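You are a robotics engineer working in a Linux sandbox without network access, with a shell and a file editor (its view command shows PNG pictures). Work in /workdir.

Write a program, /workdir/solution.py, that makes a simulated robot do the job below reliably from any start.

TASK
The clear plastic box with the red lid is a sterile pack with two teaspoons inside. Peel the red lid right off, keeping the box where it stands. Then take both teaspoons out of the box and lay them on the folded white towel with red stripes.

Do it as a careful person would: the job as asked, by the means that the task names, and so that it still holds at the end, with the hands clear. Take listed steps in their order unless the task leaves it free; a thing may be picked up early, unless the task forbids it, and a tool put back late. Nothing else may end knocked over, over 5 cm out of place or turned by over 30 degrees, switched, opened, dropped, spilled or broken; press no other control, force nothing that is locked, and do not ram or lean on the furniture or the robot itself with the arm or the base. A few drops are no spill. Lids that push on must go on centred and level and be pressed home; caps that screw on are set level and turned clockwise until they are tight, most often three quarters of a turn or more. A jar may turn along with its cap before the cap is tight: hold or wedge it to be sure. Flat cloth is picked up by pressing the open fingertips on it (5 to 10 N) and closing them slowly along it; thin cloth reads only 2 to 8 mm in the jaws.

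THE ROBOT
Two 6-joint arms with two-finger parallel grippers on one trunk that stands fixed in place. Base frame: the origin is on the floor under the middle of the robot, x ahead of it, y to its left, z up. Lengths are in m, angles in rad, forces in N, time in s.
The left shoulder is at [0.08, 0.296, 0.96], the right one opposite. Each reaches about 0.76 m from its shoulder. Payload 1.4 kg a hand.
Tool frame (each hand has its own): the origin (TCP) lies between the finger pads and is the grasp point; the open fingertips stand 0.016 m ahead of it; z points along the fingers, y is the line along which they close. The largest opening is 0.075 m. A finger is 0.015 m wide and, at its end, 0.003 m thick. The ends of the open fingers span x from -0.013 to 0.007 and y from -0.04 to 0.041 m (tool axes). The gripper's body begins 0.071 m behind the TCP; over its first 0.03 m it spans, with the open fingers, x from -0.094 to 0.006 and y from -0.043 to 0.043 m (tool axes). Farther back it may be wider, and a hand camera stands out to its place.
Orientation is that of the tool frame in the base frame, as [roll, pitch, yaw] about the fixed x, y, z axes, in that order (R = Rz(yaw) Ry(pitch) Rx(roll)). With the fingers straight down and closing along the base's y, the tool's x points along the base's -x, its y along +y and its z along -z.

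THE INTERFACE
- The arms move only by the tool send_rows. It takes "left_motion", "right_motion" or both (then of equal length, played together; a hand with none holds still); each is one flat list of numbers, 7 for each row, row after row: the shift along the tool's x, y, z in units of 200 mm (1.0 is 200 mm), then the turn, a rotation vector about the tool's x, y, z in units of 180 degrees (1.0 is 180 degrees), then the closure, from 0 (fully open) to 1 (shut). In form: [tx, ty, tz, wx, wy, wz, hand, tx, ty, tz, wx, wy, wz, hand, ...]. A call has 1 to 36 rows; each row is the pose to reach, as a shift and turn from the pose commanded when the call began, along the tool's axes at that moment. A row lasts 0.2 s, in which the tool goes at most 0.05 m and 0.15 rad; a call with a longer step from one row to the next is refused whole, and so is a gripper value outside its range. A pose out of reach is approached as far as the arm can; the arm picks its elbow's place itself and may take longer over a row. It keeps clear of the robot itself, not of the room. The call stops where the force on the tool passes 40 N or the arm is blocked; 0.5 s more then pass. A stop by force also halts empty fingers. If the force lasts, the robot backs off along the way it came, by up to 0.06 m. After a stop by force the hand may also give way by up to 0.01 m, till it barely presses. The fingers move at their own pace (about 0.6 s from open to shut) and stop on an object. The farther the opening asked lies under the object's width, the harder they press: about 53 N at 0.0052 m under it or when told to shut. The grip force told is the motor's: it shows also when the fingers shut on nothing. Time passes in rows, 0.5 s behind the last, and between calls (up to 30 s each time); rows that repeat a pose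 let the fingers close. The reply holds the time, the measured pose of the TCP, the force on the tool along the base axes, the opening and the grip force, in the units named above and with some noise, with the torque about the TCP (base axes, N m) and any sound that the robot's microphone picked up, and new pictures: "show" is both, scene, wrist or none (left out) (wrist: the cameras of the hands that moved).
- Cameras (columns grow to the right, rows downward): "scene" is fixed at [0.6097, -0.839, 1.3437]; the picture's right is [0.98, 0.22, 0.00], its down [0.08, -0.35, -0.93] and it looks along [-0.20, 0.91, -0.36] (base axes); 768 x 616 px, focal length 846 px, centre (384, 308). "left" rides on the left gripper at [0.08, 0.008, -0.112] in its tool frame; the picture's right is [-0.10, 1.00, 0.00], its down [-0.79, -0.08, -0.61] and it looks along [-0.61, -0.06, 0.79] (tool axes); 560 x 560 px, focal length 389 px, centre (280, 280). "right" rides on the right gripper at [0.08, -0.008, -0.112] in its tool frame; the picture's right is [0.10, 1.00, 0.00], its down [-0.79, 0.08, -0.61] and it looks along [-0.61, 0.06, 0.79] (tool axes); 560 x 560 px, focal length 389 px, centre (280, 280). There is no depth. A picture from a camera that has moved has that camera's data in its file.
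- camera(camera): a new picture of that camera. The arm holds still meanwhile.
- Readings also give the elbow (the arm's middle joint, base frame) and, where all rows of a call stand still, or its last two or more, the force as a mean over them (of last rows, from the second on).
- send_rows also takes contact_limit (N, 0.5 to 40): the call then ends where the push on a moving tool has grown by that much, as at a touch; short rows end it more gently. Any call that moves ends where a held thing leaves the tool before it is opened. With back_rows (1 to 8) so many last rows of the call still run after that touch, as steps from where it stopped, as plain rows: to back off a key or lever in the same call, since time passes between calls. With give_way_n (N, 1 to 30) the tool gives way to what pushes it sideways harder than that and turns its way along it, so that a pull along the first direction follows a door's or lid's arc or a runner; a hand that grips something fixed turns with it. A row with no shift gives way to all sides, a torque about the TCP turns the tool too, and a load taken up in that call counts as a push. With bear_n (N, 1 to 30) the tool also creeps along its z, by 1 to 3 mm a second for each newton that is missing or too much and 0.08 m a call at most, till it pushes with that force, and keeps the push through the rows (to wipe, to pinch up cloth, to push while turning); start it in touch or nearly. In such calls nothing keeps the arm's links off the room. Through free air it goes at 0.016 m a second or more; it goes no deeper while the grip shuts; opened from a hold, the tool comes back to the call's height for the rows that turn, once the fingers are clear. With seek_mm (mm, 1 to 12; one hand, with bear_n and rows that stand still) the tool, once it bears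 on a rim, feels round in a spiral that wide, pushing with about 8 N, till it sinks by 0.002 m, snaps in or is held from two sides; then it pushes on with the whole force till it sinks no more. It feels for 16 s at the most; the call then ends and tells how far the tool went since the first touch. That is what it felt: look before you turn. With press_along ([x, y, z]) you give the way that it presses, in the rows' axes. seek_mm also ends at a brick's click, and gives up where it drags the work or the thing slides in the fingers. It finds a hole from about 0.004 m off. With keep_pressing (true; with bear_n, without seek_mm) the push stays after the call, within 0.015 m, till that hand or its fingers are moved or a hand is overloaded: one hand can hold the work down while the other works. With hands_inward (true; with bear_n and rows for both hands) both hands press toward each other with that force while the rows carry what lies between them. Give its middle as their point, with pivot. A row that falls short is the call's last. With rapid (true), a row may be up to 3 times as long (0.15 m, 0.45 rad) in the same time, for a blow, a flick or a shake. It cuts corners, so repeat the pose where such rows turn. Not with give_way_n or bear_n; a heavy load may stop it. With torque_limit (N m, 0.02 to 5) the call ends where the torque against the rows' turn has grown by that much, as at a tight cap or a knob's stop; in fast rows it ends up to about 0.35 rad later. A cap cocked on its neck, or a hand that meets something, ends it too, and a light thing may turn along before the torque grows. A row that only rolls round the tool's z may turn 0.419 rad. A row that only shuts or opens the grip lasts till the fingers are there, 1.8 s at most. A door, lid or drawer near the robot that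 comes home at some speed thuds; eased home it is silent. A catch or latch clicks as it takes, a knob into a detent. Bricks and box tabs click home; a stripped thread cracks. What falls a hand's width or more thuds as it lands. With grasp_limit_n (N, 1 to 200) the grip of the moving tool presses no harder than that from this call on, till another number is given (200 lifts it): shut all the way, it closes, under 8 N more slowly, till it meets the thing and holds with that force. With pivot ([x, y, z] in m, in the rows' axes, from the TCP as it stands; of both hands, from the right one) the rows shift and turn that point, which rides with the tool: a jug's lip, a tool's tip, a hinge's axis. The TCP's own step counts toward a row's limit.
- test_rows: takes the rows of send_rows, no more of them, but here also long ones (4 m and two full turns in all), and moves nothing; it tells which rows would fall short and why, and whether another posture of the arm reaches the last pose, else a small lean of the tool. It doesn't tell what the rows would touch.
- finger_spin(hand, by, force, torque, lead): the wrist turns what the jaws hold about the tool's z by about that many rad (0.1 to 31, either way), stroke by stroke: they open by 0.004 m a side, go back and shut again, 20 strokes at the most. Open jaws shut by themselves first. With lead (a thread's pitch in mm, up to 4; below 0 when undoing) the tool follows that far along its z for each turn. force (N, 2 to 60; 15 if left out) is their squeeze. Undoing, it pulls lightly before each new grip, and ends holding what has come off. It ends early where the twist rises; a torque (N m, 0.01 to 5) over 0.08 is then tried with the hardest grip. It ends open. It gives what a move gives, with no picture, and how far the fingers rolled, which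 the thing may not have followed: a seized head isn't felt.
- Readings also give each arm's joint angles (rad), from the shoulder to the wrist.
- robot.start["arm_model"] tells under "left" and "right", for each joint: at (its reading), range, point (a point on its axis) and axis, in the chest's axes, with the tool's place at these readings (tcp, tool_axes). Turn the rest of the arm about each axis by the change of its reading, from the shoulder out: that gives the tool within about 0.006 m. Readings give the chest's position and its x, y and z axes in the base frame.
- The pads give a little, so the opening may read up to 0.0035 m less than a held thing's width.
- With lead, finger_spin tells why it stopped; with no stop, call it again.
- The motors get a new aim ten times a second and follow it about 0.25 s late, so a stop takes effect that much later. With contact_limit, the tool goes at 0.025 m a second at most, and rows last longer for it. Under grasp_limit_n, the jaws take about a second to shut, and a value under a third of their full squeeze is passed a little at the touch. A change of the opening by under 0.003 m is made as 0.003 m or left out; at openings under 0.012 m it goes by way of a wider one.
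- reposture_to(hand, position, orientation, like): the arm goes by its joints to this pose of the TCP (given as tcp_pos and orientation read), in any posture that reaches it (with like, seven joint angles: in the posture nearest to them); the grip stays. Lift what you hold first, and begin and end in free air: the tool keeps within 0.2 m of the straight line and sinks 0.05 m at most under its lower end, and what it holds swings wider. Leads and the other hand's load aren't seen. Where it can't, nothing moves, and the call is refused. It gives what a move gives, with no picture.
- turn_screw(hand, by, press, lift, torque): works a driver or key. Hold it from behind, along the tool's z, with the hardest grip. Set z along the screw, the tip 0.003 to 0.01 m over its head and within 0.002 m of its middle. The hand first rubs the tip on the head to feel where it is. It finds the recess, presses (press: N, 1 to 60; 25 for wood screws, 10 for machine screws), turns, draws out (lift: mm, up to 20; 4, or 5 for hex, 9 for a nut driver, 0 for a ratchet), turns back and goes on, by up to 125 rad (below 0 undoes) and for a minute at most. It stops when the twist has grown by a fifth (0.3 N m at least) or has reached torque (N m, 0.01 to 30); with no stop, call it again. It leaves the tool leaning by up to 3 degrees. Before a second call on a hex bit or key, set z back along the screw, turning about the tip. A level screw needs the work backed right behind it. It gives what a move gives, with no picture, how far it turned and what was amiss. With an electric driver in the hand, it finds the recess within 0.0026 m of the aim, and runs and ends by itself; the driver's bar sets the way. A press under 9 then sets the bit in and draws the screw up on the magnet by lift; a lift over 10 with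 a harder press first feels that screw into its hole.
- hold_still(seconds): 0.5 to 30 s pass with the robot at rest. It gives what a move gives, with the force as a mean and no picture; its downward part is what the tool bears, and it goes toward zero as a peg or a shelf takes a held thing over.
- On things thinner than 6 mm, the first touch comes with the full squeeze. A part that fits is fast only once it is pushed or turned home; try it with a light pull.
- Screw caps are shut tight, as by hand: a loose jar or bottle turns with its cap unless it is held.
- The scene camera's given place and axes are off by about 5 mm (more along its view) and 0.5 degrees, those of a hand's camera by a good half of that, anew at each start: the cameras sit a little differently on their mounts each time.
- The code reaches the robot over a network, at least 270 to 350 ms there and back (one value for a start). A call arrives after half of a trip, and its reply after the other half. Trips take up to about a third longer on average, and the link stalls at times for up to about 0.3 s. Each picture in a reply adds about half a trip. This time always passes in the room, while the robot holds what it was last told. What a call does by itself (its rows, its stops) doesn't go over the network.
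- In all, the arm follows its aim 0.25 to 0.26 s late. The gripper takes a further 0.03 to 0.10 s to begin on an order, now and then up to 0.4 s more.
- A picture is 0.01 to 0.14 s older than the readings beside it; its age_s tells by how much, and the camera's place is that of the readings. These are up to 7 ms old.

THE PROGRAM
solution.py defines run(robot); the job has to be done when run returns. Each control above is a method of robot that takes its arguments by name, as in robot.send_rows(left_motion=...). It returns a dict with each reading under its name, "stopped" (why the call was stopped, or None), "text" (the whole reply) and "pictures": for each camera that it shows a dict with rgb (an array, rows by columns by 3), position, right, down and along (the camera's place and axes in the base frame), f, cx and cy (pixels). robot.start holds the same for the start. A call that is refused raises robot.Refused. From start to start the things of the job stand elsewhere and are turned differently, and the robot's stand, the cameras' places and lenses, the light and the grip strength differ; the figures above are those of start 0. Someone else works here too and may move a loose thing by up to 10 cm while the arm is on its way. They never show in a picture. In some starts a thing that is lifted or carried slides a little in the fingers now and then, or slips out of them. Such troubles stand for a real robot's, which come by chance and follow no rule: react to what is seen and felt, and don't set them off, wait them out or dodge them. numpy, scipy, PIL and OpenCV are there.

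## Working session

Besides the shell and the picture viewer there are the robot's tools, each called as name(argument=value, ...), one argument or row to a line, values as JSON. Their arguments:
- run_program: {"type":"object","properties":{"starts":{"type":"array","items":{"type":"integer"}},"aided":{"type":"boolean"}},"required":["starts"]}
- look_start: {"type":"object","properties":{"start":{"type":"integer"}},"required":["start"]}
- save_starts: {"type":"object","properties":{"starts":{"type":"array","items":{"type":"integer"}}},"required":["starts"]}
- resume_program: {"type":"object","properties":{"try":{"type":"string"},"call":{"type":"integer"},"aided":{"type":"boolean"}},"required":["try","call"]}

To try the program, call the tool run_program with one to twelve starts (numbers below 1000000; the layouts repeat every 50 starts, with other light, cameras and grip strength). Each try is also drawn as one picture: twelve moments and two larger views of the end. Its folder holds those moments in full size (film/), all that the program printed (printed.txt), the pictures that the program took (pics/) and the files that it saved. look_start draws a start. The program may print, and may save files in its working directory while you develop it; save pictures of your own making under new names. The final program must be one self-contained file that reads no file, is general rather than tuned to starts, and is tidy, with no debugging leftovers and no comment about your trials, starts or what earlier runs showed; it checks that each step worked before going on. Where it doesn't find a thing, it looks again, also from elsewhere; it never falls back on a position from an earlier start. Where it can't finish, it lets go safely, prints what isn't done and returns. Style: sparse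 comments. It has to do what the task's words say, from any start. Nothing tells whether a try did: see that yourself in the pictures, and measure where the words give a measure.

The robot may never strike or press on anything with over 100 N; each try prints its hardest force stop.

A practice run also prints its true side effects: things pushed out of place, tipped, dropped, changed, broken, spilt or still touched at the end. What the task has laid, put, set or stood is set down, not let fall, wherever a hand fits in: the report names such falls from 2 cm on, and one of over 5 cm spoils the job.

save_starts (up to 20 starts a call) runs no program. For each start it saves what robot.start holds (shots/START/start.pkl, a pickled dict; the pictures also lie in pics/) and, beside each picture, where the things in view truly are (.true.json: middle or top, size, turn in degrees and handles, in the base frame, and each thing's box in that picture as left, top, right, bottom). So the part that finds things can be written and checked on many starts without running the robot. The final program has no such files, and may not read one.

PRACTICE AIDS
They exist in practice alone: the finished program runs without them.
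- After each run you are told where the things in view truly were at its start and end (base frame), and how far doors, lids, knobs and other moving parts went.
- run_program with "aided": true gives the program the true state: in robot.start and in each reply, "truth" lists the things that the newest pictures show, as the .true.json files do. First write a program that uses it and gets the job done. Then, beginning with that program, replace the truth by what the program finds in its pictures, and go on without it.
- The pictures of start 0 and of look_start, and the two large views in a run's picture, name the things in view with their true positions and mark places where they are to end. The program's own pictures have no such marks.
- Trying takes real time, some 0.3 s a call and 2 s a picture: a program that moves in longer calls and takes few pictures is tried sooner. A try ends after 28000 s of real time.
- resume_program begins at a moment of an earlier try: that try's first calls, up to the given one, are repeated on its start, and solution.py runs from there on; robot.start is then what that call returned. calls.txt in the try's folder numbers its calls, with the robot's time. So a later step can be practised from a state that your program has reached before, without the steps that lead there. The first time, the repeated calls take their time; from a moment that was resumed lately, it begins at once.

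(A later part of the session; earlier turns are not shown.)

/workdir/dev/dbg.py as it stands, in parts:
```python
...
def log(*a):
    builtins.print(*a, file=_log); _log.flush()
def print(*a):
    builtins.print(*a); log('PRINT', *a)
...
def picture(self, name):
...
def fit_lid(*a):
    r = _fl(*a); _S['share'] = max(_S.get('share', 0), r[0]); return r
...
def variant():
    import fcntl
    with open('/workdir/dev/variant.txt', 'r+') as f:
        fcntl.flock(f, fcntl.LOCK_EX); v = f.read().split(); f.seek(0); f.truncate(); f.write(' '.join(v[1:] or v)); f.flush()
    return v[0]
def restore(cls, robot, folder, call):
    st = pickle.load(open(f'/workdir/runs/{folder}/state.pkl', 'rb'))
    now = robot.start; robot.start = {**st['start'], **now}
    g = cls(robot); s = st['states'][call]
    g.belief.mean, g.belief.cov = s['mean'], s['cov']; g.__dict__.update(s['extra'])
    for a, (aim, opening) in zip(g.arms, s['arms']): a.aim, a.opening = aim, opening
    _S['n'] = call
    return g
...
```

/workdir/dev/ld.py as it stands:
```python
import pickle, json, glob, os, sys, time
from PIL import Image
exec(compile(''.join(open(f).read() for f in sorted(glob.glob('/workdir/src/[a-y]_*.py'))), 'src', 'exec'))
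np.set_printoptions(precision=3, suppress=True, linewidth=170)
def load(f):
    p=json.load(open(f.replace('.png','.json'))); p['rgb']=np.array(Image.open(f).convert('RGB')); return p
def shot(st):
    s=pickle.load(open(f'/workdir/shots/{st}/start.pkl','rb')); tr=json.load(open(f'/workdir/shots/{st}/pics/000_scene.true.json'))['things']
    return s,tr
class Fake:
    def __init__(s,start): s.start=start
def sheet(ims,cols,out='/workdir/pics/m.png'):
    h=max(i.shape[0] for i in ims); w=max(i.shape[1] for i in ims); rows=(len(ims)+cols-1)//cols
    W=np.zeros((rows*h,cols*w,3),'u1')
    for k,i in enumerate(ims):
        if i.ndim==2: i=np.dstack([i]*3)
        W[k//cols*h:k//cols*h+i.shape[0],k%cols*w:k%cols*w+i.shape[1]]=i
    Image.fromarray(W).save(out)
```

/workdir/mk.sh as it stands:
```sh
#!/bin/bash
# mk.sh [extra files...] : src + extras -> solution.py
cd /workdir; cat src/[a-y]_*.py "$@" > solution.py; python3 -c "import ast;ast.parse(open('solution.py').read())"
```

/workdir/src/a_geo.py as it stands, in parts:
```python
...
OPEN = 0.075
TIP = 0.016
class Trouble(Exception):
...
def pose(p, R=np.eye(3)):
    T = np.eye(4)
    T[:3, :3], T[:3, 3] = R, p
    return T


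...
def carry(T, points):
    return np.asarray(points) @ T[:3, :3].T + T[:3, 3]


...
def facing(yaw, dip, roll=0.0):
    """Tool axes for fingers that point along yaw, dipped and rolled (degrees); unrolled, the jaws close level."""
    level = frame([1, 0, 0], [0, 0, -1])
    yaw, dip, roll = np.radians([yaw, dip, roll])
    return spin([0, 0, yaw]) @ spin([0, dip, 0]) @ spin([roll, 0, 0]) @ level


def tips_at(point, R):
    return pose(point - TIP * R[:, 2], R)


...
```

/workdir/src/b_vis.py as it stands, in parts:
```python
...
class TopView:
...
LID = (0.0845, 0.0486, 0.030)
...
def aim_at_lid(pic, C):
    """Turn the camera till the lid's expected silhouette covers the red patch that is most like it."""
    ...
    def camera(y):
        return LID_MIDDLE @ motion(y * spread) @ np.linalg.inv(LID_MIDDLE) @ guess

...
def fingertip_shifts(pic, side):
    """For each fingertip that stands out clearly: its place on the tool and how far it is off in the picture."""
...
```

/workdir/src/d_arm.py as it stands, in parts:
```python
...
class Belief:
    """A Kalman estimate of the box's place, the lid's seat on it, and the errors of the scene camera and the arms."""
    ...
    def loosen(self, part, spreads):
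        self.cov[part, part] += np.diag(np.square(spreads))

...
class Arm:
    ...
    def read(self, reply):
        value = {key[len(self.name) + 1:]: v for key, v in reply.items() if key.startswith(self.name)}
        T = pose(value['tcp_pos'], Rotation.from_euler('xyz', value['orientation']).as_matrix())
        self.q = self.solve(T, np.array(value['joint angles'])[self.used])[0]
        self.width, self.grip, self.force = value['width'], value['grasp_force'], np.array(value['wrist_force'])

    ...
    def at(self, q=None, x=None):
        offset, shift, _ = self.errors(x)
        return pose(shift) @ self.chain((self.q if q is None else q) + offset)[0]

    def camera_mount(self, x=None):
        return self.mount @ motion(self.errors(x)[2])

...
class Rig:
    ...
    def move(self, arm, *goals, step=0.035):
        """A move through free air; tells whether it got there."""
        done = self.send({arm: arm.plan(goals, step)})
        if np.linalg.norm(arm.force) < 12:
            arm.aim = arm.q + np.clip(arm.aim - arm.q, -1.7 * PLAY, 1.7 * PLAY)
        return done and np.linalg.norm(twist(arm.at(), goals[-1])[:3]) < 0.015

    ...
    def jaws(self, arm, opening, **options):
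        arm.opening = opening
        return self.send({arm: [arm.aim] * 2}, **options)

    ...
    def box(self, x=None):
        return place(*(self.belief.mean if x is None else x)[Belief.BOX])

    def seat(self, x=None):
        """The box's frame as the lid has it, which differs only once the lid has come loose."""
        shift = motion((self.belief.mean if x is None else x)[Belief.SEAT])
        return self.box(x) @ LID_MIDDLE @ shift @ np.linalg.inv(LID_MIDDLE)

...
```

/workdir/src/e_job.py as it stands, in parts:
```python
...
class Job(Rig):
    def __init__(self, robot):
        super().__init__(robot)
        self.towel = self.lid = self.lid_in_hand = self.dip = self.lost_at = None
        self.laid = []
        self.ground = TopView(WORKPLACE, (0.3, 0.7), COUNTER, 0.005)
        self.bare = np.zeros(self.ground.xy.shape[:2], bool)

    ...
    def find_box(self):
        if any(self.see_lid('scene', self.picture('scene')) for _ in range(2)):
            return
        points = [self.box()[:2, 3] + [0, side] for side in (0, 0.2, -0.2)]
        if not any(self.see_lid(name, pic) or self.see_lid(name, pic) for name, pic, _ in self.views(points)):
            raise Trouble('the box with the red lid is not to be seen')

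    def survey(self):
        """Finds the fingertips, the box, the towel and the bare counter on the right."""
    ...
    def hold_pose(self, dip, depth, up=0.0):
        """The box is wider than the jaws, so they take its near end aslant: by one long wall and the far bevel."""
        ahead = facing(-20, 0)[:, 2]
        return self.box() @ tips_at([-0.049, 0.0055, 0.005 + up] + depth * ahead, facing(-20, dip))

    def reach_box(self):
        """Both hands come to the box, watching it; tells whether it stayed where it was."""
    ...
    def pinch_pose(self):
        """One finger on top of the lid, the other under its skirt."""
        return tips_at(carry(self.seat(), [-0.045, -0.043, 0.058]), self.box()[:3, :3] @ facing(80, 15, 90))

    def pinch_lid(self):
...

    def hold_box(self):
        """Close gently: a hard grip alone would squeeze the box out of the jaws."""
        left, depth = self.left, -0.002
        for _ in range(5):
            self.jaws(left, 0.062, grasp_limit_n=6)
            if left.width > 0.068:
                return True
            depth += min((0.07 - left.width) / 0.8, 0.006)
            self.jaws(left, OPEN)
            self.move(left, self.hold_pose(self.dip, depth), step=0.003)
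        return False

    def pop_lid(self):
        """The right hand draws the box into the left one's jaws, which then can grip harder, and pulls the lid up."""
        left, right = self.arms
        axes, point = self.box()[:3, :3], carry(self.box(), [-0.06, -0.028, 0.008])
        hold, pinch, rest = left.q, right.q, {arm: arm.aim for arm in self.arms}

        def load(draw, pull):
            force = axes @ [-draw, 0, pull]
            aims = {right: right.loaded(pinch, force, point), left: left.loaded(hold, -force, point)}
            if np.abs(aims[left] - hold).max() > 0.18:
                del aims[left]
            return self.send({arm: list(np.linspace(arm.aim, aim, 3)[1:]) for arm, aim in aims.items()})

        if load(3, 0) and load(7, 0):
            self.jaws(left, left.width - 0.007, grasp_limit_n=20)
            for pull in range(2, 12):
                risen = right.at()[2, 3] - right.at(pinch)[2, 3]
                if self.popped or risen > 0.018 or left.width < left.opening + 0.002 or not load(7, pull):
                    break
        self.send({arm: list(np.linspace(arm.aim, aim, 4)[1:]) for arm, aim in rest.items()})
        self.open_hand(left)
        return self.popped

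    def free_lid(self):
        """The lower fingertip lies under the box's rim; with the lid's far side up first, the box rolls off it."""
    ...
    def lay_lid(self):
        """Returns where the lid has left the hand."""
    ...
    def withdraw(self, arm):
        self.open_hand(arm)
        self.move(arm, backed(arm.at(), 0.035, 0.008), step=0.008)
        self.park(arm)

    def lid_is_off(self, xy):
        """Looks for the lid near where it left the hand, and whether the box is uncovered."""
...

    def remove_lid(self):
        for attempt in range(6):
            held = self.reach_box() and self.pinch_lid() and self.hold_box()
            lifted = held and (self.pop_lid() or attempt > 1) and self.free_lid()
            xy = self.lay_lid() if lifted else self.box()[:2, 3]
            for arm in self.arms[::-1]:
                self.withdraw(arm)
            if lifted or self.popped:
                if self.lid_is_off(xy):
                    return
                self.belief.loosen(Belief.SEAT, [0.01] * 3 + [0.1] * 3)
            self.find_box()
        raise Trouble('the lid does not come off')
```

```bash
cd /workdir; python3 - <<'EOF'
exec(open('dev/ld.py').read())
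import re
for d in sorted(glob.glob('runs/04[059]_start*')):
    j=json.load(open(d+'/pics/000_right.json')); L=open(d+'/log.txt').read()
    m=re.findall(r'tips right True (\[.*\])',L); mm=re.findall(r'see_lid right.* m=(\[.*\])',L)
    print(d[5:],j['f'],j['cx'],m,mm[6] if len(mm)>6 else '',re.findall(r'pinch_lid/jaws.* w=([\d.]+)',L))
st=pickle.load(open('runs/049_start111/state.pkl','rb'))
P=[p for p in st['pics'] if p['why']=='pinch_lid']
st2=pickle.load(open('runs/049_start109/state.pkl','rb'))
P2=[p for p in st2['pics'] if p['why']=='pinch_lid']
sheet([P[0]['pic']['rgb'],P[1]['pic']['rgb'],P2[1]['pic']['rgb']],3)
EOF
```

```text
040_start122 389.0 280.0 ['[-3.8  1.2 -1. ]'] [-3.3  1.2 -1.3] ['16.8']
040_start127 389.0 280.0 ['[-1.9 -2.8 -2.7]'] [-1.4 -2.8 -3.1] ['16.7']
040_start52 389.0 280.0 ['[ 2.1 -3.2 -0.1]'] [ 1.1 -2.9 -0.2] ['16.2']
040_start54 389.0 280.0 ['[-0.7 -3.3 -3.5]'] [-1.  -3.  -3.7] ['16.6']
040_start55 389.0 280.0 ['[-0.2 -2.7 -3.6]'] [-0.6 -2.7 -3.9] ['16.5']
040_start56 389.0 280.0 ['[-1.6  1.  -1.1]'] [-1.7  0.6 -1.5] ['16.3']
040_start57 389.0 280.0 ['[-0.2 -0.9  0.5]'] [-0.  -1.2  0.3] ['16.5']
040_start58 389.0 280.0 ['[-0.5  0.7 -4.1]'] [-0.8  0.7 -4.4] ['16.6']
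045_start109 389.0 280.0 ['[-0.6 -0.1 -2.3]'] [-1.1 -0.  -2.5] ['16.7']
045_start63 389.0 280.0 ['[1.2 0.7 1. ]'] [1.1 0.7 0.8] ['16.1']
045_start73 389.0 280.0 ['[ 1.2 -1.3 -2.1]'] [ 1.3 -0.9 -2.2] ['16.3', '16.6']
049_start109 389.0 280.0 ['[-0.6 -0.1 -2.4]'] [-1.2 -0.  -2.5] ['16.6']
049_start111 389.0 280.0 ['[-1.3  3.6  3.9]'] [-1.7  3.7  3.8] ['0.0', '0.0', '15.8', '15.8', '0.0']
049_start112 389.0 280.0 ['[-1.2  2.2 -0.9]'] [-0.5  2.2 -1.2] ['17.1']
049_start114 389.0 280.0 ['[-0.3  0.3 -2. ]'] [-0.8  0.1 -2.2] ['16.5']
049_start115 389.0 280.0 ['[-0.1 -2.5  3.6]'] [ 0.3 -2.   3.4] ['16.8']
049_start116 389.0 280.0 ['[-0.5  1.3 -0.4]'] [-0.7  1.3 -0.7] ['16.6']
```

View /workdir/pics/m.png

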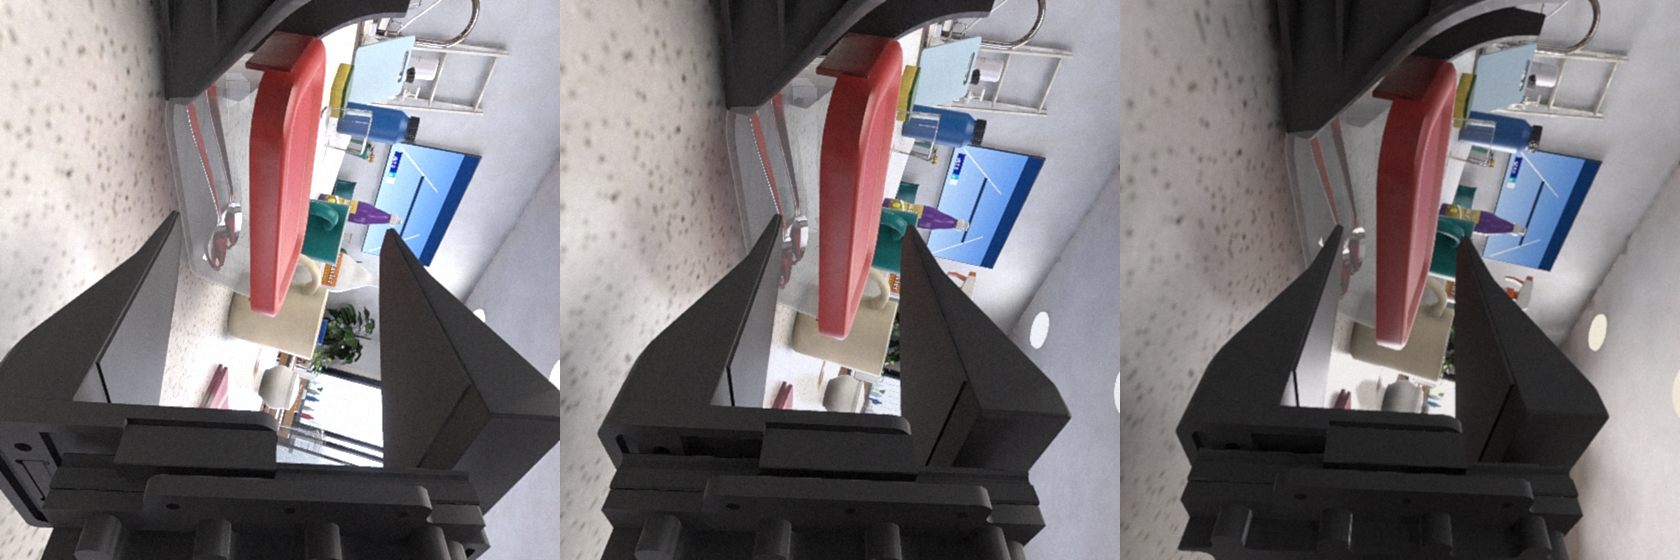

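```bash
cd /workdir; python3 - <<'EOF'
exec(open('dev/ld.py').read())
for d in ['049_start111','049_start109','049_start115','049_start112','040_start58']:
    st=pickle.load(open(f'runs/{d}/state.pkl','rb')); out=[]
    for p in st['pics']:
        if p['name']=='right' and p['width'][1]>0.074:
            sh=list(fingertip_shifts(p['pic'],-1))
            if len(sh)==2: out.append(f"{p['width'][1]*1000:.1f}:{(sh[0][1]-sh[1][1])[0]:.1f},{(sh[0][1]-sh[1][1])[1]:.1f}")
    print(d, sh and np.round(sh[0][1],1), *out[:9])
ims=[]
for d in ['049_start111','049_start109']:
    st=pickle.load(open(f'runs/{d}/state.pkl','rb')); p=[p for p in st['pics'] if p['name']=='right'][0]; ims.append(p['pic']['rgb'])
g=[cv2.cvtColor(i,cv2.COLOR_RGB2GRAY) for i in ims]
e=[cv2.Canny(cv2.GaussianBlur(np.clip(x.astype(float)*3,0,255).astype('u1'),(0,0),1.2),20,50) for x in g]
sheet([ims[0],np.dstack([e[0],e[1],e[1]])],2)
EOF
```

```text
049_start111 [] 75.0:6.4,0.5 75.0:7.1,0.2 75.0:7.2,-0.3 75.0:7.0,0.1 75.0:6.2,-0.8 74.7:6.2,-0.8 75.0:7.0,0.2
049_start109 [-0.8  0.2] 75.1:-3.8,0.1 74.9:-4.6,-0.9 74.9:-4.7,-0.9
049_start115 [3.  6.7] 75.0:6.0,0.9 75.0:6.3,0.2 75.0:6.2,1.3 74.8:5.1,1.7 74.8:5.0,1.4
049_start112 [ 2.2 -6.6] 75.1:-1.7,0.8 74.9:-2.5,0.5 74.9:-2.6,0.5
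040_start58 [-1.8 -0.3] 75.1:-6.9,1.9 75.1:-6.5,1.0 75.1:-5.9,-0.0
```

View /workdir/pics/m.png

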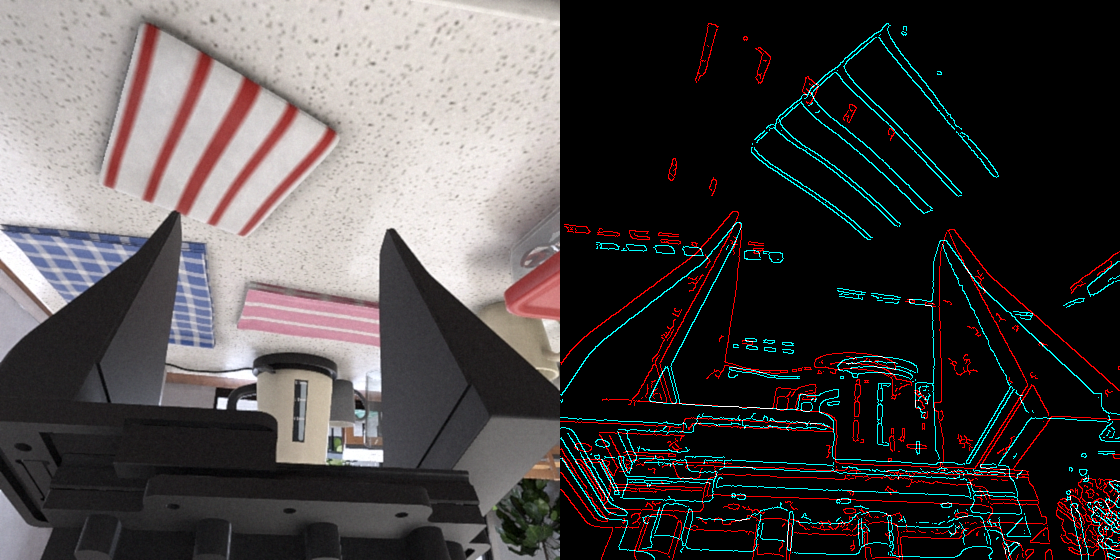

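```bash
cd /workdir; cat > dev/t_pinch.py <<'EOF'


def _run(robot):
    job = restore(Job, robot, '049_start111', 30); right = job.right
    def look(tag):
        pic = job.picture('right'); C = job.camera('right', pic)
        share, seen, cov = fit_lid(pic, aim_at_lid(pic, np.linalg.inv(job.box()) @ C))
        if seen is not None:
            T = seen @ np.linalg.inv(right.camera_mount())
            print(tag, f'{share:.2f}', carry(T, [0, 0, TIP]) * 1000, carry(np.linalg.inv(job.box()) @ right.at(), [0, 0, TIP]) * 1000, f'{right.width*1000:.1f}')
        job.picture('left')
    look('open')
    for w in (0.03, 0.022, 0.018, 0.0):
        job.jaws(right, w, grasp_limit_n=200); look(str(w))
EOF
./mk.sh dev/dbg.py dev/t_pinch.py
```

```text
(no output)
```

resume_program(
  try="049_start111",
  call=30,
  aided=true,
)

```text
start 111: the program ran to its end; ended at 59 s after 14 calls; force stops 0; side effects: food box is still touched; food box/cap is still touched; picture: runs/050_start111/film.png
truly, at the start (base frame, m): food box middle [0.5, 0.18, 0.93], turned 0.0 degrees; teaspoon middle [0.5, 0.192, 0.912], turned 1.0 degrees; folded tea towel middle [0.48, -0.174, 0.908], turned 65.0 degrees; teaspoon middle [0.5, 0.168, 0.911], turned 1.0 degrees; lid middle [0.5, 0.18, 0.959], turned 0.0 degrees; cutlery drawer middle [0.573, 0.456, 0.726], slid to 0.0 (shut 0.0, open 0.42); mug middle [0.67, 0.365, 0.947], turned -150.0 degrees; mug middle [0.68, 0.24, 0.947], turned 160.0 degrees
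truly, at the end (base frame, m): food box middle [0.5, 0.184, 0.93], turned -3.0 degrees; teaspoon middle [0.5, 0.196, 0.911], turned -2.0 degrees; folded tea towel middle [0.48, -0.174, 0.908], turned 65.0 degrees; teaspoon middle [0.499, 0.171, 0.911], turned -2.0 degrees; lid middle [0.5, 0.184, 0.959], turned -3.0 degrees; mug middle [0.68, 0.24, 0.947], turned 160.0 degrees; mug middle [0.67, 0.365, 0.947], turned -150.0 degrees; cutlery drawer middle [0.573, 0.456, 0.726], slid to 0.0 (shut 0.0, open 0.42); dish cloth middle [0.785, 0.015, 0.906], its own corners [[0.692, -0.128, 0.903], [0.698, -0.128, 0.909], [0.73, 0.172, 0.909], [0.727, 0.171, 0.903]], 52% lying open; side plate middle [0.72, 0.535, 0.91], turned -90.0 degrees
truly, parts that move: cutlery drawer slides from 0 (shut) to 420 (open) mm: 0 at the start, 0 to 0 on the way, 0 at the end
open 0.85 [-44.  -45.4  59.2] [-45.  -43.2  59.5] 45.0
0.03 0.78 [-43.7 -45.   59.2] [-44.7 -42.7  59.6] 30.1
0.022 0.74 [-42.5 -44.2  60.5] [-43.5 -41.9  61.1] 22.0
0.018 0.70 [-41.1 -45.9  60.6] [-43.4 -41.9  61.2] 18.0
0.0 0.59 [-40.  -48.8  67.2] [-42.7 -40.5  67.1] 0.0
```

```bash
cd /workdir; python3 - <<'EOF'
exec(open('dev/ld.py').read())
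st=pickle.load(open('runs/050_start111/state.pkl','rb'))
R=[cv2.resize(p['pic']['rgb'][130:310,190:370],None,fx=2,fy=2) for p in st['pics'] if p['name']=='right']
L=[p['pic']['rgb'][:360,0:360] for p in st['pics'] if p['name']=='left']
sheet([R[0],R[2],R[3],R[4],L[0],L[2],L[3],L[4]],4)
EOF
grep "T:" runs/050_start111/log.txt | sed 's/teaspoon[^;]*\(; \|$\)//g; s/towel[^;]*\(; \|$\)//g'
```

```text
      T: box [0.5, 0.18, 0.93] y0 t0; lid [0.5, 0.18, 0.959] y0 t0
      T: box [0.499, 0.181, 0.93] y-1 t0; lid [0.499, 0.181, 0.959] y-1 t0
      T: box [0.5, 0.184, 0.93] y-2 t0; lid [0.5, 0.184, 0.959] y-2 t0
      T: box [0.5, 0.184, 0.93] y-3 t0; lid [0.5, 0.184, 0.959] y-3 t0
      T: 
```

View /workdir/pics/m.png

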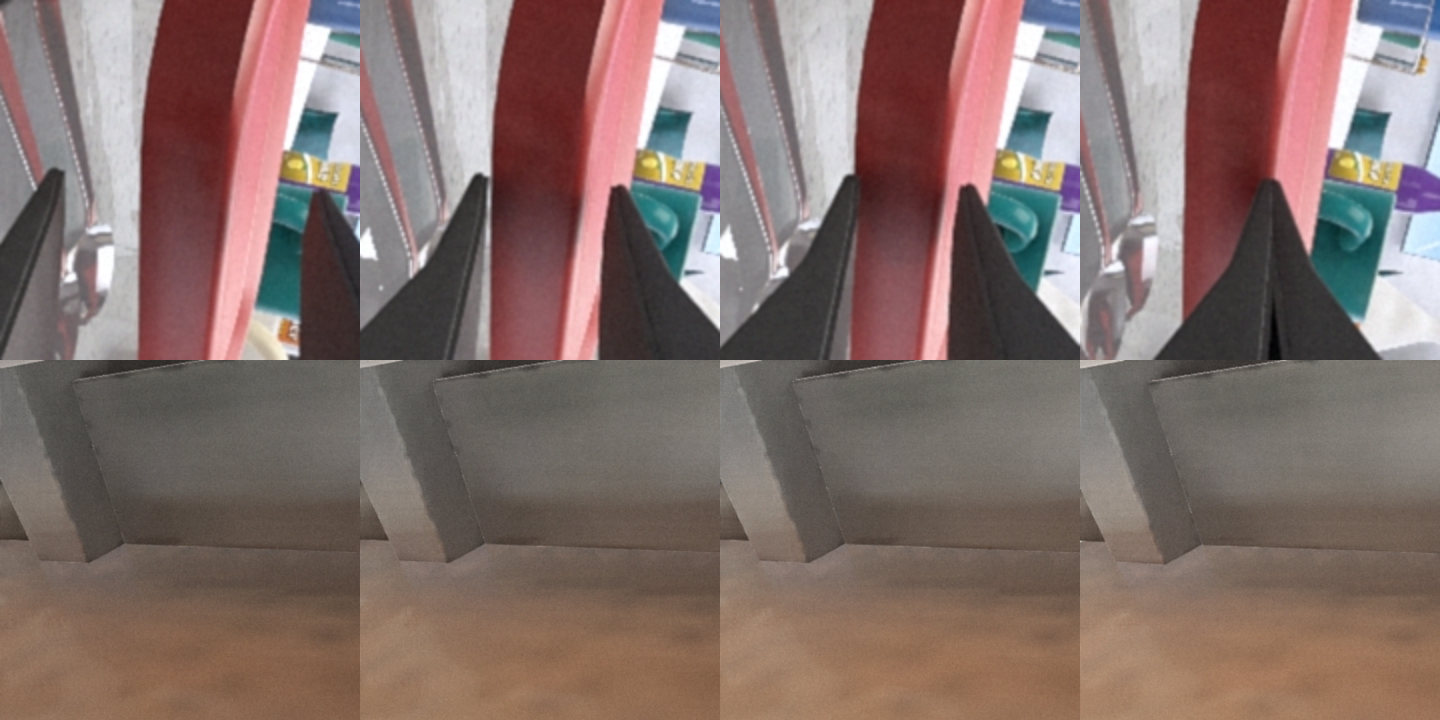

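```bash
cd /workdir; cat > dev/pin.py <<'EOF'
exec(open('/workdir/dev/ld.py').read())
import re
for d in sorted(glob.glob(f'/workdir/runs/{sys.argv[1]}_start*')):
    if not os.path.exists(d+'/state.pkl'): continue
    st=pickle.load(open(d+'/state.pkl','rb')); out=[]
    job=Job(Fake({**st['start'],'pictures':{}}))
    for p in [p for p in st['pics'] if p['why']=='pinch_lid'][:2]:
        s=st['states'][min(k for k in st['states'] if k>=p['n'])]; job.belief.mean=s['mean']; r=job.right; r.q=p['q'][1]
        C=job.camera('right',p['pic']); share,seen,cov=fit_lid(p['pic'],aim_at_lid(p['pic'],np.linalg.inv(job.box())@C))
        a=carry(seen@np.linalg.inv(r.camera_mount()),[0,0,TIP+0.03]); b=carry(np.linalg.inv(job.box())@r.at(),[0,0,TIP+0.03])
        out.append(f'{share:.2f} {np.round((a-b)*1000,1)}')
    L=open(d+'/log.txt').read()
    print(d.split('/')[-1],*out,re.findall(r'pinch_lid/jaws.* w=([\d.]+)',L)[:1], np.round(np.sqrt(np.diag(cov))[:3]*1000,1))
EOF
python3 dev/pin.py '0[34][059]' 2>&1 | tail -24
```

```text
Traceback (most recent call last):
  File "/workdir/dev/pin.py", line 13, in <module>
    print(d.split('/')[-1],*out,re.findall(r'pinch_lid/jaws.* w=([\d.]+)',L)[:1], np.round(np.sqrt(np.diag(cov))[:3]*1000,1))
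                                                                                                           ^^^
NameError: name 'cov' is not defined
```

```bash
cd /workdir; sed -i 's/, np.round(np.sqrt(np.diag(cov))\[:3\]\*1000,1))/)/' dev/pin.py; python3 dev/pin.py '04[02359]' 2>&1 | tail -32
```

```text
040_start122 0.84 [-0.2 -0.1  0.1] 0.81 [-0.9 -1.8  0.4] ['16.8']
040_start127 0.77 [ 1.3  0.8 -1.1] 0.86 [ 0.3  0.2 -0.8] ['16.7']
040_start52 0.81 [ 0.9  1.7 -1.2] 0.80 [ 0.8  1.1 -0.8] ['16.2']
040_start54 0.80 [ 0.   2.2 -1.3] 0.78 [ 1.1 -0.3 -0.7] ['16.6']
040_start55 0.83 [ 0.7  1.3 -1.1] 0.82 [ 1.1  0.3 -0.7] ['16.5']
040_start56 0.85 [ 1.1  2.1 -1.4] 0.82 [ 0.  -0.1 -0.8] ['16.3']
040_start57 0.83 [ 0.5  0.6 -0.8] 0.75 [-0.6 -1.1 -0.2] ['16.5']
040_start58 0.81 [ 0.6  0.9 -0.9] 0.89 [-0.5 -2.3  0.1] ['16.6']
042_start104 0.88 [ 0.2  0.7 -0.5] 0.77 [ 0.5  0.3 -0.4] ['16.8']
042_start59 0.75 [ 0.1  1.6 -1. ] 0.71 [ 0.9 -1.7 -0.4] ['16.5']
042_start61 0.82 [-1.   0.2 -0.7] 0.78 [ 1.5 -0.3 -0.9] ['16.2']
042_start62 0.87 [-0.6  1.5 -0.7] 0.76 [-0.2 -1.  -0.6] ['16.4']
042_start64 0.80 [ 0.2  0.2 -1.1] 0.77 [-0.1 -0.7 -0.4] ['16.7']
042_start65 0.77 [-0.7 -1.1 -0.1] 0.68 [-0.3 -0.1 -0.3] ['17.4']
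043_start62 0.86 [ 0.4  0.7 -0.5] 0.74 [ 0.3 -1.4 -0.5] ['16.2']
043_start66 0.81 [ 0.2  0.4 -0.4] 0.74 [ 0.6 -0.2 -0.6] ['16.3']
043_start69 0.76 [ 0.1  2.8 -1.2] 0.72 [ 0.2  1.  -0.6] ['16.5']
043_start70 0.76 [ 0.1  0.7 -0.7] 0.65 [ 0.3  1.  -0.7] ['16.8']
045_start109 0.74 [ 0.9  2.9 -1.5] 0.76 [ 2.   0.5 -1.2] ['16.7']
045_start63 0.89 [ 0.5  0.7 -0.9] 0.91 [-0.7 -0.9 -0.3] ['16.1']
045_start73 0.84 [ 0.3  0.9 -0.5] 0.89 [ 1.  -1.9 -0.2] ['16.3']
049_start109 0.74 [ 1.2  3.  -1.7] 0.78 [ 1.8  0.1 -1.1] ['16.6']
049_start111 0.79 [ 0.   2.1 -0.9] 0.79 [ 1.8 -0.4 -0.7] ['0.0']
049_start112 0.66 [ 0.1 -0.4 -0.1] 0.61 [-0.7  0.8 -0.4] ['17.1']
049_start114 0.84 [ 0.7  0.9 -0.9] 0.77 [ 0.3  0.9 -0.6] ['16.5']
049_start115 0.82 [-0.2 -1.  -0.1] 0.81 [-0.5 -0.7  0. ] ['16.8']
049_start116 0.79 [ 0.9  1.2 -1.1] 0.87 [ 0.2 -1.6 -0.2] ['16.6']
```

```bash
cd /workdir; python3 - <<'EOF'
def sub(f, a, b):
    s = open(f).read(); assert s.count(a) == 1, (f, a, s.count(a)); open(f, 'w').write(s.replace(a, b))
e='src/e_job.py'
sub(e, "        self.laid = []\n", "        self.laid, self.bite = [], 0.0075\n")
sub(e, "        return tips_at(carry(self.seat(), [-0.045, -0.043, 0.058]), self.box()[:3, :3] @ facing(80, 15, 90))\n",
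 "        point = carry(self.seat(), [-0.045, self.bite - LID[1], 0.058])\n        return tips_at(point, self.box()[:3, :3] @ facing(80, 15, 90))\n")
EOF
cat > dev/t_bite.py <<'EOF'


def _run(robot):
    job = Job(robot); job.bite = float(variant()) / 1000; log('VARIANT', job.bite)
    job.survey()
    ok = job.reach_box() and job.pinch_lid() and job.hold_box() and job.pop_lid() and job.free_lid()
    if ok:
        xy = job.lay_lid(); job.withdraw(job.right); job.picture('right'); job.picture('scene')
EOF
echo "9.5 9.5 9.5 12 12 12" > dev/variant.txt; ./mk.sh dev/dbg.py dev/t_bite.py
```

```text
(no output)
```

run_program(
  starts=[111,112,58,109,115,55],
  aided=true,
)

```text
start 111: the program ran to its end; ended at 102 s after 59 calls; force stops 0; side effects: none; picture: runs/051_start111/film.png
truly, at the start (base frame, m): food box middle [0.5, 0.18, 0.93], turned 0.0 degrees; teaspoon middle [0.5, 0.192, 0.912], turned 1.0 degrees; folded tea towel middle [0.48, -0.174, 0.908], turned 65.0 degrees; teaspoon middle [0.5, 0.168, 0.911], turned 1.0 degrees; lid middle [0.5, 0.18, 0.959], turned 0.0 degrees; cutlery drawer middle [0.573, 0.456, 0.726], slid to 0.0 (shut 0.0, open 0.42); mug middle [0.67, 0.365, 0.947], turned -150.0 degrees; mug middle [0.68, 0.24, 0.947], turned 160.0 degrees
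truly, at the end (base frame, m): food box middle [0.497, 0.179, 0.93], turned -1.0 degrees; teaspoon middle [0.497, 0.192, 0.911], turned 0.0 degrees; folded tea towel middle [0.478, -0.176, 0.908], turned 66.0 degrees; teaspoon middle [0.497, 0.167, 0.911], turned 0.0 degrees; mug middle [0.68, 0.24, 0.947], turned 160.0 degrees; lid middle [0.611, -0.017, 0.918], turned -73.0 degrees; mug middle [0.67, 0.365, 0.947], turned -150.0 degrees; dish cloth middle [0.785, 0.015, 0.906], its own corners [[0.692, -0.128, 0.903], [0.698, -0.128, 0.909], [0.73, 0.172, 0.909], [0.727, 0.171, 0.903]], 52% lying open; side plate middle [0.72, 0.535, 0.91], turned -90.0 degrees
truly, parts that move: cutlery drawer slides from 0 (shut) to 420 (open) mm: 0 at the start, 0 to 0 on the way, 0 at the end; kettle switch turns from 0 (shut) to 14 (open) degrees: 0 at the start, 0 to 0 on the way, 0 at the end

start 112: the program ran to its end; ended at 68 s after 48 calls; force stops 0; side effects: food box is still touched; food box/cap is still touched; picture: runs/051_start112/film.png
truly, at the start (base frame, m): food box middle [0.55, 0.13, 0.93], turned 0.0 degrees; teaspoon middle [0.55, 0.142, 0.912], turned 1.0 degrees; folded tea towel middle [0.518, -0.156, 0.908], turned 175.0 degrees; teaspoon middle [0.55, 0.118, 0.911], turned 1.0 degrees; lid middle [0.55, 0.13, 0.959], turned 0.0 degrees; cutlery drawer middle [0.623, 0.406, 0.726], slid to 0.0 (shut 0.0, open 0.42); crockery cupboard door middle [0.427, -0.182, 0.475], turned to 0.0 degrees (shut 0.0, open 100.0)
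truly, at the end (base frame, m): food box middle [0.55, 0.13, 0.934], turned -1.0 degrees; teaspoon middle [0.55, 0.141, 0.913], turned 0.0 degrees; folded tea towel middle [0.518, -0.156, 0.908], turned 175.0 degrees; teaspoon middle [0.549, 0.116, 0.916], turned 0.0 degrees; lid middle [0.55, 0.133, 0.962], turned -1.0 degrees; mug middle [0.73, 0.19, 0.947], turned 160.0 degrees; mug middle [0.72, 0.315, 0.947], turned -150.0 degrees; dish cloth middle [0.835, -0.035, 0.906], its own corners [[0.742, -0.178, 0.903], [0.748, -0.178, 0.909], [0.78, 0.122, 0.909], [0.777, 0.121, 0.903]], 52% lying open
truly, parts that move: cutlery drawer slides from 0 (shut) to 420 (open) mm: 0 at the start, 0 to 0 on the way, 0 at the end; crockery cupboard door turns from 0 (shut) to 100 (open) degrees: 0 at the start, 0 to 0 on the way, 0 at the end

start 58: the program ran to its end; ended at 97 s after 60 calls; force stops 0; side effects: food box is still touched; food box/cap is still touched; picture: runs/051_start58/film.png
truly, at the start (base frame, m): food box middle [0.5, 0.13, 0.93], turned 0.0 degrees; teaspoon middle [0.5, 0.142, 0.912], turned 1.0 degrees; folded tea towel middle [0.454, -0.058, 0.908], turned -78.0 degrees; teaspoon middle [0.5, 0.118, 0.911], turned 1.0 degrees; lid middle [0.5, 0.13, 0.959], turned 0.0 degrees; cutlery drawer middle [0.573, 0.406, 0.726], slid to 0.0 (shut 0.0, open 0.42); mug middle [0.67, 0.315, 0.947], turned -150.0 degrees; mug middle [0.68, 0.19, 0.947], turned 160.0 degrees
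truly, at the end (base frame, m): food box middle [0.499, 0.129, 0.938], turned -2.0 degrees; teaspoon middle [0.499, 0.138, 0.917], turned -2.0 degrees; folded tea towel middle [0.454, -0.058, 0.908], turned -78.0 degrees; teaspoon middle [0.498, 0.114, 0.921], turned -2.0 degrees; lid middle [0.5, 0.135, 0.974], turned -1.0 degrees; mug middle [0.68, 0.19, 0.947], turned 160.0 degrees; mug middle [0.67, 0.315, 0.947], turned -150.0 degrees; dish cloth middle [0.785, -0.035, 0.906], its own corners [[0.692, -0.178, 0.903], [0.698, -0.178, 0.909], [0.73, 0.122, 0.909], [0.727, 0.121, 0.903]], 52% lying open; side plate middle [0.72, 0.485, 0.91], turned -90.0 degrees
truly, parts that move: cutlery drawer slides from 0 (shut) to 420 (open) mm: 0 at the start, 0 to 0 on the way, 0 at the end

start 109: the program ran to its end; ended at 74 s after 49 calls; force stops 0; side effects: food box is still touched; food box/cap is still touched; picture: runs/051_start109/film.png
truly, at the start (base frame, m): food box middle [0.5, 0.18, 0.93], turned 0.0 degrees; teaspoon middle [0.5, 0.192, 0.912], turned 1.0 degrees; folded tea towel middle [0.462, -0.094, 0.908], turned 136.0 degrees; teaspoon middle [0.5, 0.168, 0.911], turned 1.0 degrees; lid middle [0.5, 0.18, 0.959], turned 0.0 degrees; cutlery drawer middle [0.573, 0.456, 0.726], slid to 0.0 (shut 0.0, open 0.42); mug middle [0.67, 0.365, 0.947], turned -150.0 degrees; mug middle [0.68, 0.24, 0.947], turned 160.0 degrees
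truly, at the end (base frame, m): food box middle [0.499, 0.181, 0.938], turned -2.0 degrees; teaspoon middle [0.499, 0.189, 0.917], turned -1.0 degrees; folded tea towel middle [0.462, -0.094, 0.908], turned 136.0 degrees; teaspoon middle [0.498, 0.164, 0.922], turned -1.0 degrees; lid middle [0.499, 0.187, 0.972], turned -1.0 degrees; mug middle [0.68, 0.24, 0.947], turned 160.0 degrees; mug middle [0.67, 0.365, 0.947], turned -150.0 degrees; dish cloth middle [0.785, 0.015, 0.906], its own corners [[0.692, -0.128, 0.903], [0.698, -0.128, 0.909], [0.73, 0.172, 0.909], [0.727, 0.171, 0.903]], 52% lying open; side plate middle [0.72, 0.535, 0.91], turned -90.0 degrees
truly, parts that move: cutlery drawer slides from 0 (shut) to 420 (open) mm: 0 at the start, 0 to 0 on the way, 0 at the end

start 115: the program ran to its end; ended at 72 s after 51 calls; force stops 0; side effects: food box is still touched; food box/cap is still touched; picture: runs/051_start115/film.png
truly, at the start (base frame, m): food box middle [0.55, 0.13, 0.93], turned 0.0 degrees; teaspoon middle [0.55, 0.142, 0.912], turned 1.0 degrees; folded tea towel middle [0.526, -0.029, 0.908], turned 98.0 degrees; teaspoon middle [0.55, 0.118, 0.911], turned 1.0 degrees; lid middle [0.55, 0.13, 0.959], turned 0.0 degrees; cutlery drawer middle [0.623, 0.406, 0.726], slid to 0.0 (shut 0.0, open 0.42); turner middle [0.67, 0.233, 0.718], turned 0.0 degrees; cutlery tray middle [0.64, 0.49, 0.733], turned -90.0 degrees; mug middle [0.72, 0.315, 0.947], turned -150.0 degrees; crockery cupboard door middle [0.427, -0.182, 0.475], turned to 0.0 degrees (shut 0.0, open 100.0)
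truly, at the end (base frame, m): food box middle [0.551, 0.129, 0.936], turned -2.0 degrees; teaspoon middle [0.552, 0.139, 0.916], turned -2.0 degrees; folded tea towel middle [0.526, -0.029, 0.908], turned 98.0 degrees; teaspoon middle [0.551, 0.114, 0.919], turned -1.0 degrees; lid middle [0.551, 0.134, 0.965], turned -2.0 degrees; mug middle [0.73, 0.19, 0.947], turned 160.0 degrees; mug middle [0.72, 0.315, 0.947], turned -150.0 degrees; dish cloth middle [0.835, -0.035, 0.906], its own corners [[0.742, -0.178, 0.903], [0.748, -0.178, 0.909], [0.78, 0.122, 0.909], [0.777, 0.121, 0.903]], 52% lying open; side plate middle [0.77, 0.485, 0.91], turned -90.0 degrees
truly, parts that move: cutlery drawer slides from 0 (shut) to 420 (open) mm: 0 at the start, 0 to 0 on the way, 0 at the end; crockery cupboard door turns from 0 (shut) to 100 (open) degrees: 0 at the start, 0 to 0 on the way, 0 at the end

start 55: the program ran to its end; ended at 96 s after 60 calls; force stops 0; side effects: none; picture: runs/051_start55/film.png
truly, at the start (base frame, m): food box middle [0.5, 0.13, 0.93], turned 0.0 degrees; teaspoon middle [0.5, 0.142, 0.912], turned 1.0 degrees; folded tea towel middle [0.435, -0.205, 0.908], turned -4.0 degrees; teaspoon middle [0.5, 0.118, 0.911], turned 1.0 degrees; cutlery drawer middle [0.573, 0.406, 0.726], slid to 0.0 (shut 0.0, open 0.42); lid middle [0.5, 0.13, 0.959], turned 0.0 degrees; mug middle [0.67, 0.315, 0.947], turned -150.0 degrees; mug middle [0.68, 0.19, 0.947], turned 160.0 degrees
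truly, at the end (base frame, m): food box middle [0.497, 0.131, 0.93], turned -3.0 degrees; teaspoon middle [0.497, 0.144, 0.911], turned -2.0 degrees; folded tea towel middle [0.435, -0.205, 0.908], turned -4.0 degrees; teaspoon middle [0.496, 0.119, 0.911], turned -1.0 degrees; lid middle [0.585, -0.066, 0.918], turned -81.0 degrees; mug middle [0.68, 0.19, 0.947], turned 160.0 degrees; mug middle [0.67, 0.315, 0.947], turned -150.0 degrees; cutlery drawer middle [0.573, 0.406, 0.726], slid to 0.0 (shut 0.0, open 0.42); dish cloth middle [0.785, -0.035, 0.906], its own corners [[0.692, -0.178, 0.903], [0.698, -0.178, 0.909], [0.73, 0.122, 0.909], [0.727, 0.121, 0.903]], 52% lying open; side plate middle [0.72, 0.485, 0.91], turned -90.0 degrees
truly, parts that move: cutlery drawer slides from 0 (shut) to 420 (open) mm: 0 at the start, 0 to 0 on the way, 0 at the end; kettle switch turns from 0 (shut) to 14 (open) degrees: 0 at the start, 0 to 0 on the way, 0 at the end
```

```bash
cd /workdir; for d in runs/051_start*; do echo "== $d $(grep VARIANT $d/log.txt) $(grep 'step' $d/log.txt | tr -s ' \n' ' ' | sed 's/step//g')"; sed -n '/pinch_lid\/move/,/step free_lid/p' $d/log.txt | grep "pinch_lid/jaws\|T:.*box\|free_lid/jaws\|heard" | sed 's/teaspoon[^;]*\(; \|$\)//g; s/towel[^;]*\(; \|$\)//g; s/lid \[[^]]*\]/L/; s/ lead=.*F=\[[^]]*\]//; s/ \[[0-9.]*\] / /; s/T: box//; s/0\.//g' | tr -s ' \n' ' ' | cut -c1-620; echo; done
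```

```text
== runs/051_start109 VARIANT 0.0095   reach_box True  pinch_lid True  hold_box True  pop_lid True  free_lid False 
#33 pinch_lid/jaws R tip=[-44. -34.3 68.4] dip=13 w=16.4 g=55 [501, 183, 934] y0 t7; L y0 t7 [501, 183, 935] y0 t7 [501, 182, 935] y-1 t8; L y-1 t8 heard: pop [501, 182, 935] y-1 t7; L y-1 t8 [502, 182, 935] y-1 t7; L y-1 t8 [503, 183, 931] y-2 t1; L y-2 t2 [498, 183, 958] y-1 t9; L y-1 t9 [494, 177, 957] y-2 t8; L y-1 t2 [494, 177, 957] y-2 t9; #47 free_lid/jaws L tip=[-52.9 7. 8.2] dip=4 w=59 g=0 [494, 176, 957] y-2 t9; L y-1 t2 [499, 181, 938] y-2 t11; L y-1 t9 

== runs/051_start111 VARIANT 0.012   reach_box True  pinch_lid True  hold_box True  pop_lid True  free_lid True 
#31 pinch_lid/jaws R tip=[-43.5 -36.4 63] dip=15 w=17.4 g=51 [5, 18, 931] y0 t1; L y0 t1 [5, 181, 931] y0 t1; [5, 18, 931] y0 t2; L y0 t2 heard: pop [5, 18, 933] y0 t3; L y0 t2 [501, 18, 931] y0 t2; L y-1 t3 [501, 18, 932] y0 t2; L y-1 t3 [5, 183, 931] y-1 t0; L y-1 t4 [497, 18, 93] y-2 t0; L y0 t10 #46 free_lid/jaws L tip=[-53.4 4.3 6.8] dip=5 w=68.5 g=6 [497, 179, 93] y-1 t0; L y-1 t2 

== runs/051_start112 VARIANT 0.0095   reach_box True  pinch_lid True  hold_box True  pop_lid False 
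#32 pinch_lid/jaws R tip=[-44.1 -38.8 59.8] dip=15 w=17.8 g=55 [55, 131, 931] y0 t0; L y0 t0 [55, 131, 931] y0 t1; L y0 t1 [55, 131, 931] y-1 t1; L y-1 t1 [55, 131, 933] y-1 t4; L y-1 t4 [549, 131, 934] y-1 t5; L y-1 t5 [55, 13, 933] y-1 t5; L y-1 t5 

== runs/051_start115 VARIANT 0.012   reach_box True  pinch_lid True  hold_box True  pop_lid False 
#32 pinch_lid/jaws R tip=[-43.1 -34.9 62.5] dip=14 w=17.2 g=52 [551, 131, 932] y-2 t3; L y-2 t3 [551, 131, 932] y-2 t4; L y-2 t4 [551, 131, 933] y-2 t4; [551, 13, 933] y-2 t4; [551, 13, 934] y-2 t4; L y-2 t4 [551, 13, 934] y-2 t5; L y-2 t5 [551, 13, 935] y-2 t6; L y-2 t6 [551, 131, 936] y-2 t8; L y-2 t8 [551, 131, 937] y-2 t8; L y-2 t8 [551, 13, 936] y-2 t9; L y-2 t9 [551, 129, 936] y-2 t9 

== runs/051_start55 VARIANT 0.0095   reach_box True  pinch_lid True  hold_box True  pop_lid True  free_lid True 
#31 pinch_lid/jaws R tip=[-44.5 -37.8 61.3] dip=14 w=17.2 g=53 [5, 131, 931] y0 t2; L y0 t2 [5, 131, 932] y0 t2; L y0 t2 heard: pop [5, 131, 933] y0 t3; L y0 t2 [5, 131, 932] y0 t2; [502, 134, 93] y0 t0; L y0 t7 [497, 13, 93] y-2 t0; L y0 t14 #47 free_lid/jaws L tip=[-53.3 4.6 8.3] dip=4 w=70 g=6 [497, 131, 93] y-3 t0; 

== runs/051_start58 VARIANT 0.012   reach_box True  pinch_lid True  hold_box True  pop_lid True  free_lid False 
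#34 pinch_lid/jaws R tip=[-43.7 -36.2 62.5] dip=14 w=17.3 g=57 [501, 13, 932] y-2 t3; L y-1 t3 [501, 13, 933] y-2 t4; L y-1 t4 [501, 13, 933] y-1 t4; L y-1 t4 [501, 13, 934] y-2 t4; L y-2 t5 [501, 13, 934] y-2 t5; [501, 129, 934] y-2 t5; [501, 129, 935] y-2 t6; L y-1 t6 [501, 129, 936] y-1 t7; L y-1 t7 heard: pop [501, 129, 935] y-2 t7; L y-2 t8 [501, 129, 934] y-2 t7; L y-2 t8 [502, 132, 932] y-3 t2; L y-2 t3 [494, 131, 958] y-1 t11; L y-2 t9 [494, 124, 961] y-2 t8; L y-2 t1 #58 free_lid/jaws L tip=[-51.5 3.5 6.7] dip=4 w=59 g=0 [494, 124, 962] y-2 t8; [499, 129, 938] y-2 t11; L y-1 t9 
```

```bash
cd /workdir; python3 - <<'EOF'
def sub(f, a, b):
    s = open(f).read(); assert s.count(a) == 1, (f, a, s.count(a)); open(f, 'w').write(s.replace(a, b))
e='src/e_job.py'
sub(e, "[], 0.0075\n", "[], 0.0056\n")
s=open(e).read(); i=s.index('    def hold_box'); j=s.index('    def pop_lid')
s=s[:i]+'''    def hold_box(self):
        """Close gently: a hard grip alone would squeeze the box out of the jaws. The deeper it is, the wider."""
        left, right = self.arms
        for attempt in range(5):
            self.jaws(left, 0.062, grasp_limit_n=6)
            if left.width > 0.068:
                return True
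            deeper = min((0.07 - left.width) / 0.8, 0.006)
            self.jaws(left, OPEN)
            if attempt == 0:
                self.move(left, self.hold_pose(self.dip, deeper - 0.002), step=0.003)
            else:  # the counter's edge may be stopping the left hand
                shift = -deeper * self.box()[:3, 0]
                self.move(right, pose(shift) @ right.at(), step=0.003)
                self.belief.mean[:2] += shift[:2]
        return False

'''+s[j:]
i=s.index('    def remove_lid')
s=s[:i]+'''    def peel_lid(self, unheard):
        """One try; a shallow pinch slides off the lid and a deep one takes the box's rim too, so the bite adapts."""
        right = self.right
        held = self.reach_box() and self.pinch_lid() and self.hold_box()
        if held and (self.pop_lid() or unheard) and right.width > 0.012 and self.free_lid():
            return True
        if right.width < 0.012:
            self.bite += 0.002
        elif held:
            self.bite -= 0.0015
        return False

    def remove_lid(self):
        for attempt in range(8):
            lifted = self.peel_lid(unheard=attempt > 1)
            xy = self.lay_lid() if lifted else self.box()[:2, 3]
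            for arm in self.arms[::-1]:
                self.withdraw(arm)
            if lifted or self.popped:
                if self.lid_is_off(xy):
                    return
                self.belief.loosen(Belief.SEAT, [0.01] * 3 + [0.1] * 3)
            self.belief.loosen(Belief.BOX, [0.005, 0.005, 0.05])
            self.find_box()
        raise Trouble('the lid does not come off')
'''
open(e,'w').write(s)
EOF
cat > dev/t_bite.py <<'EOF'


def _run(robot):
    job = Job(robot); job.bite = float(variant()) / 1000; log('VARIANT', job.bite)
    job.survey(); job.remove_lid(); log('BITE', job.bite)
EOF
echo "5.6" > dev/variant.txt; ./mk.sh dev/dbg.py dev/t_bite.py
```

```text
(no output)
```

run_program(
  starts=[111],
  aided=true,
)

```text
start 111: the program ran to its end; ended at 114 s after 66 calls; force stops 0; side effects: none; picture: runs/052_start111/film.png
truly, at the start (base frame, m): food box middle [0.5, 0.18, 0.93], turned 0.0 degrees; teaspoon middle [0.5, 0.192, 0.912], turned 1.0 degrees; folded tea towel middle [0.48, -0.174, 0.908], turned 65.0 degrees; teaspoon middle [0.5, 0.168, 0.911], turned 1.0 degrees; lid middle [0.5, 0.18, 0.959], turned 0.0 degrees; cutlery drawer middle [0.573, 0.456, 0.726], slid to 0.0 (shut 0.0, open 0.42); mug middle [0.67, 0.365, 0.947], turned -150.0 degrees; mug middle [0.68, 0.24, 0.947], turned 160.0 degrees
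truly, at the end (base frame, m): food box middle [0.499, 0.181, 0.93], turned 0.0 degrees; teaspoon middle [0.499, 0.193, 0.911], turned 1.0 degrees; folded tea towel middle [0.479, -0.175, 0.908], turned 65.0 degrees; teaspoon middle [0.499, 0.168, 0.911], turned 1.0 degrees; lid middle [0.602, 0.033, 0.918], turned -14.0 degrees; mug middle [0.68, 0.24, 0.947], turned 160.0 degrees; mug middle [0.67, 0.365, 0.947], turned -150.0 degrees; dish cloth middle [0.785, 0.015, 0.906], its own corners [[0.692, -0.128, 0.903], [0.698, -0.128, 0.909], [0.73, 0.172, 0.909], [0.727, 0.171, 0.903]], 52% lying open
truly, parts that move: cutlery drawer slides from 0 (shut) to 420 (open) mm: 0 at the start, 0 to 0 on the way, 0 at the end; kettle switch turns from 0 (shut) to 14 (open) degrees: 0 at the start, 0 to 0 on the way, 0 at the end
```

```bash
cd /workdir; echo "10 10 1" > dev/variant.txt
```

```text
(no output)
```

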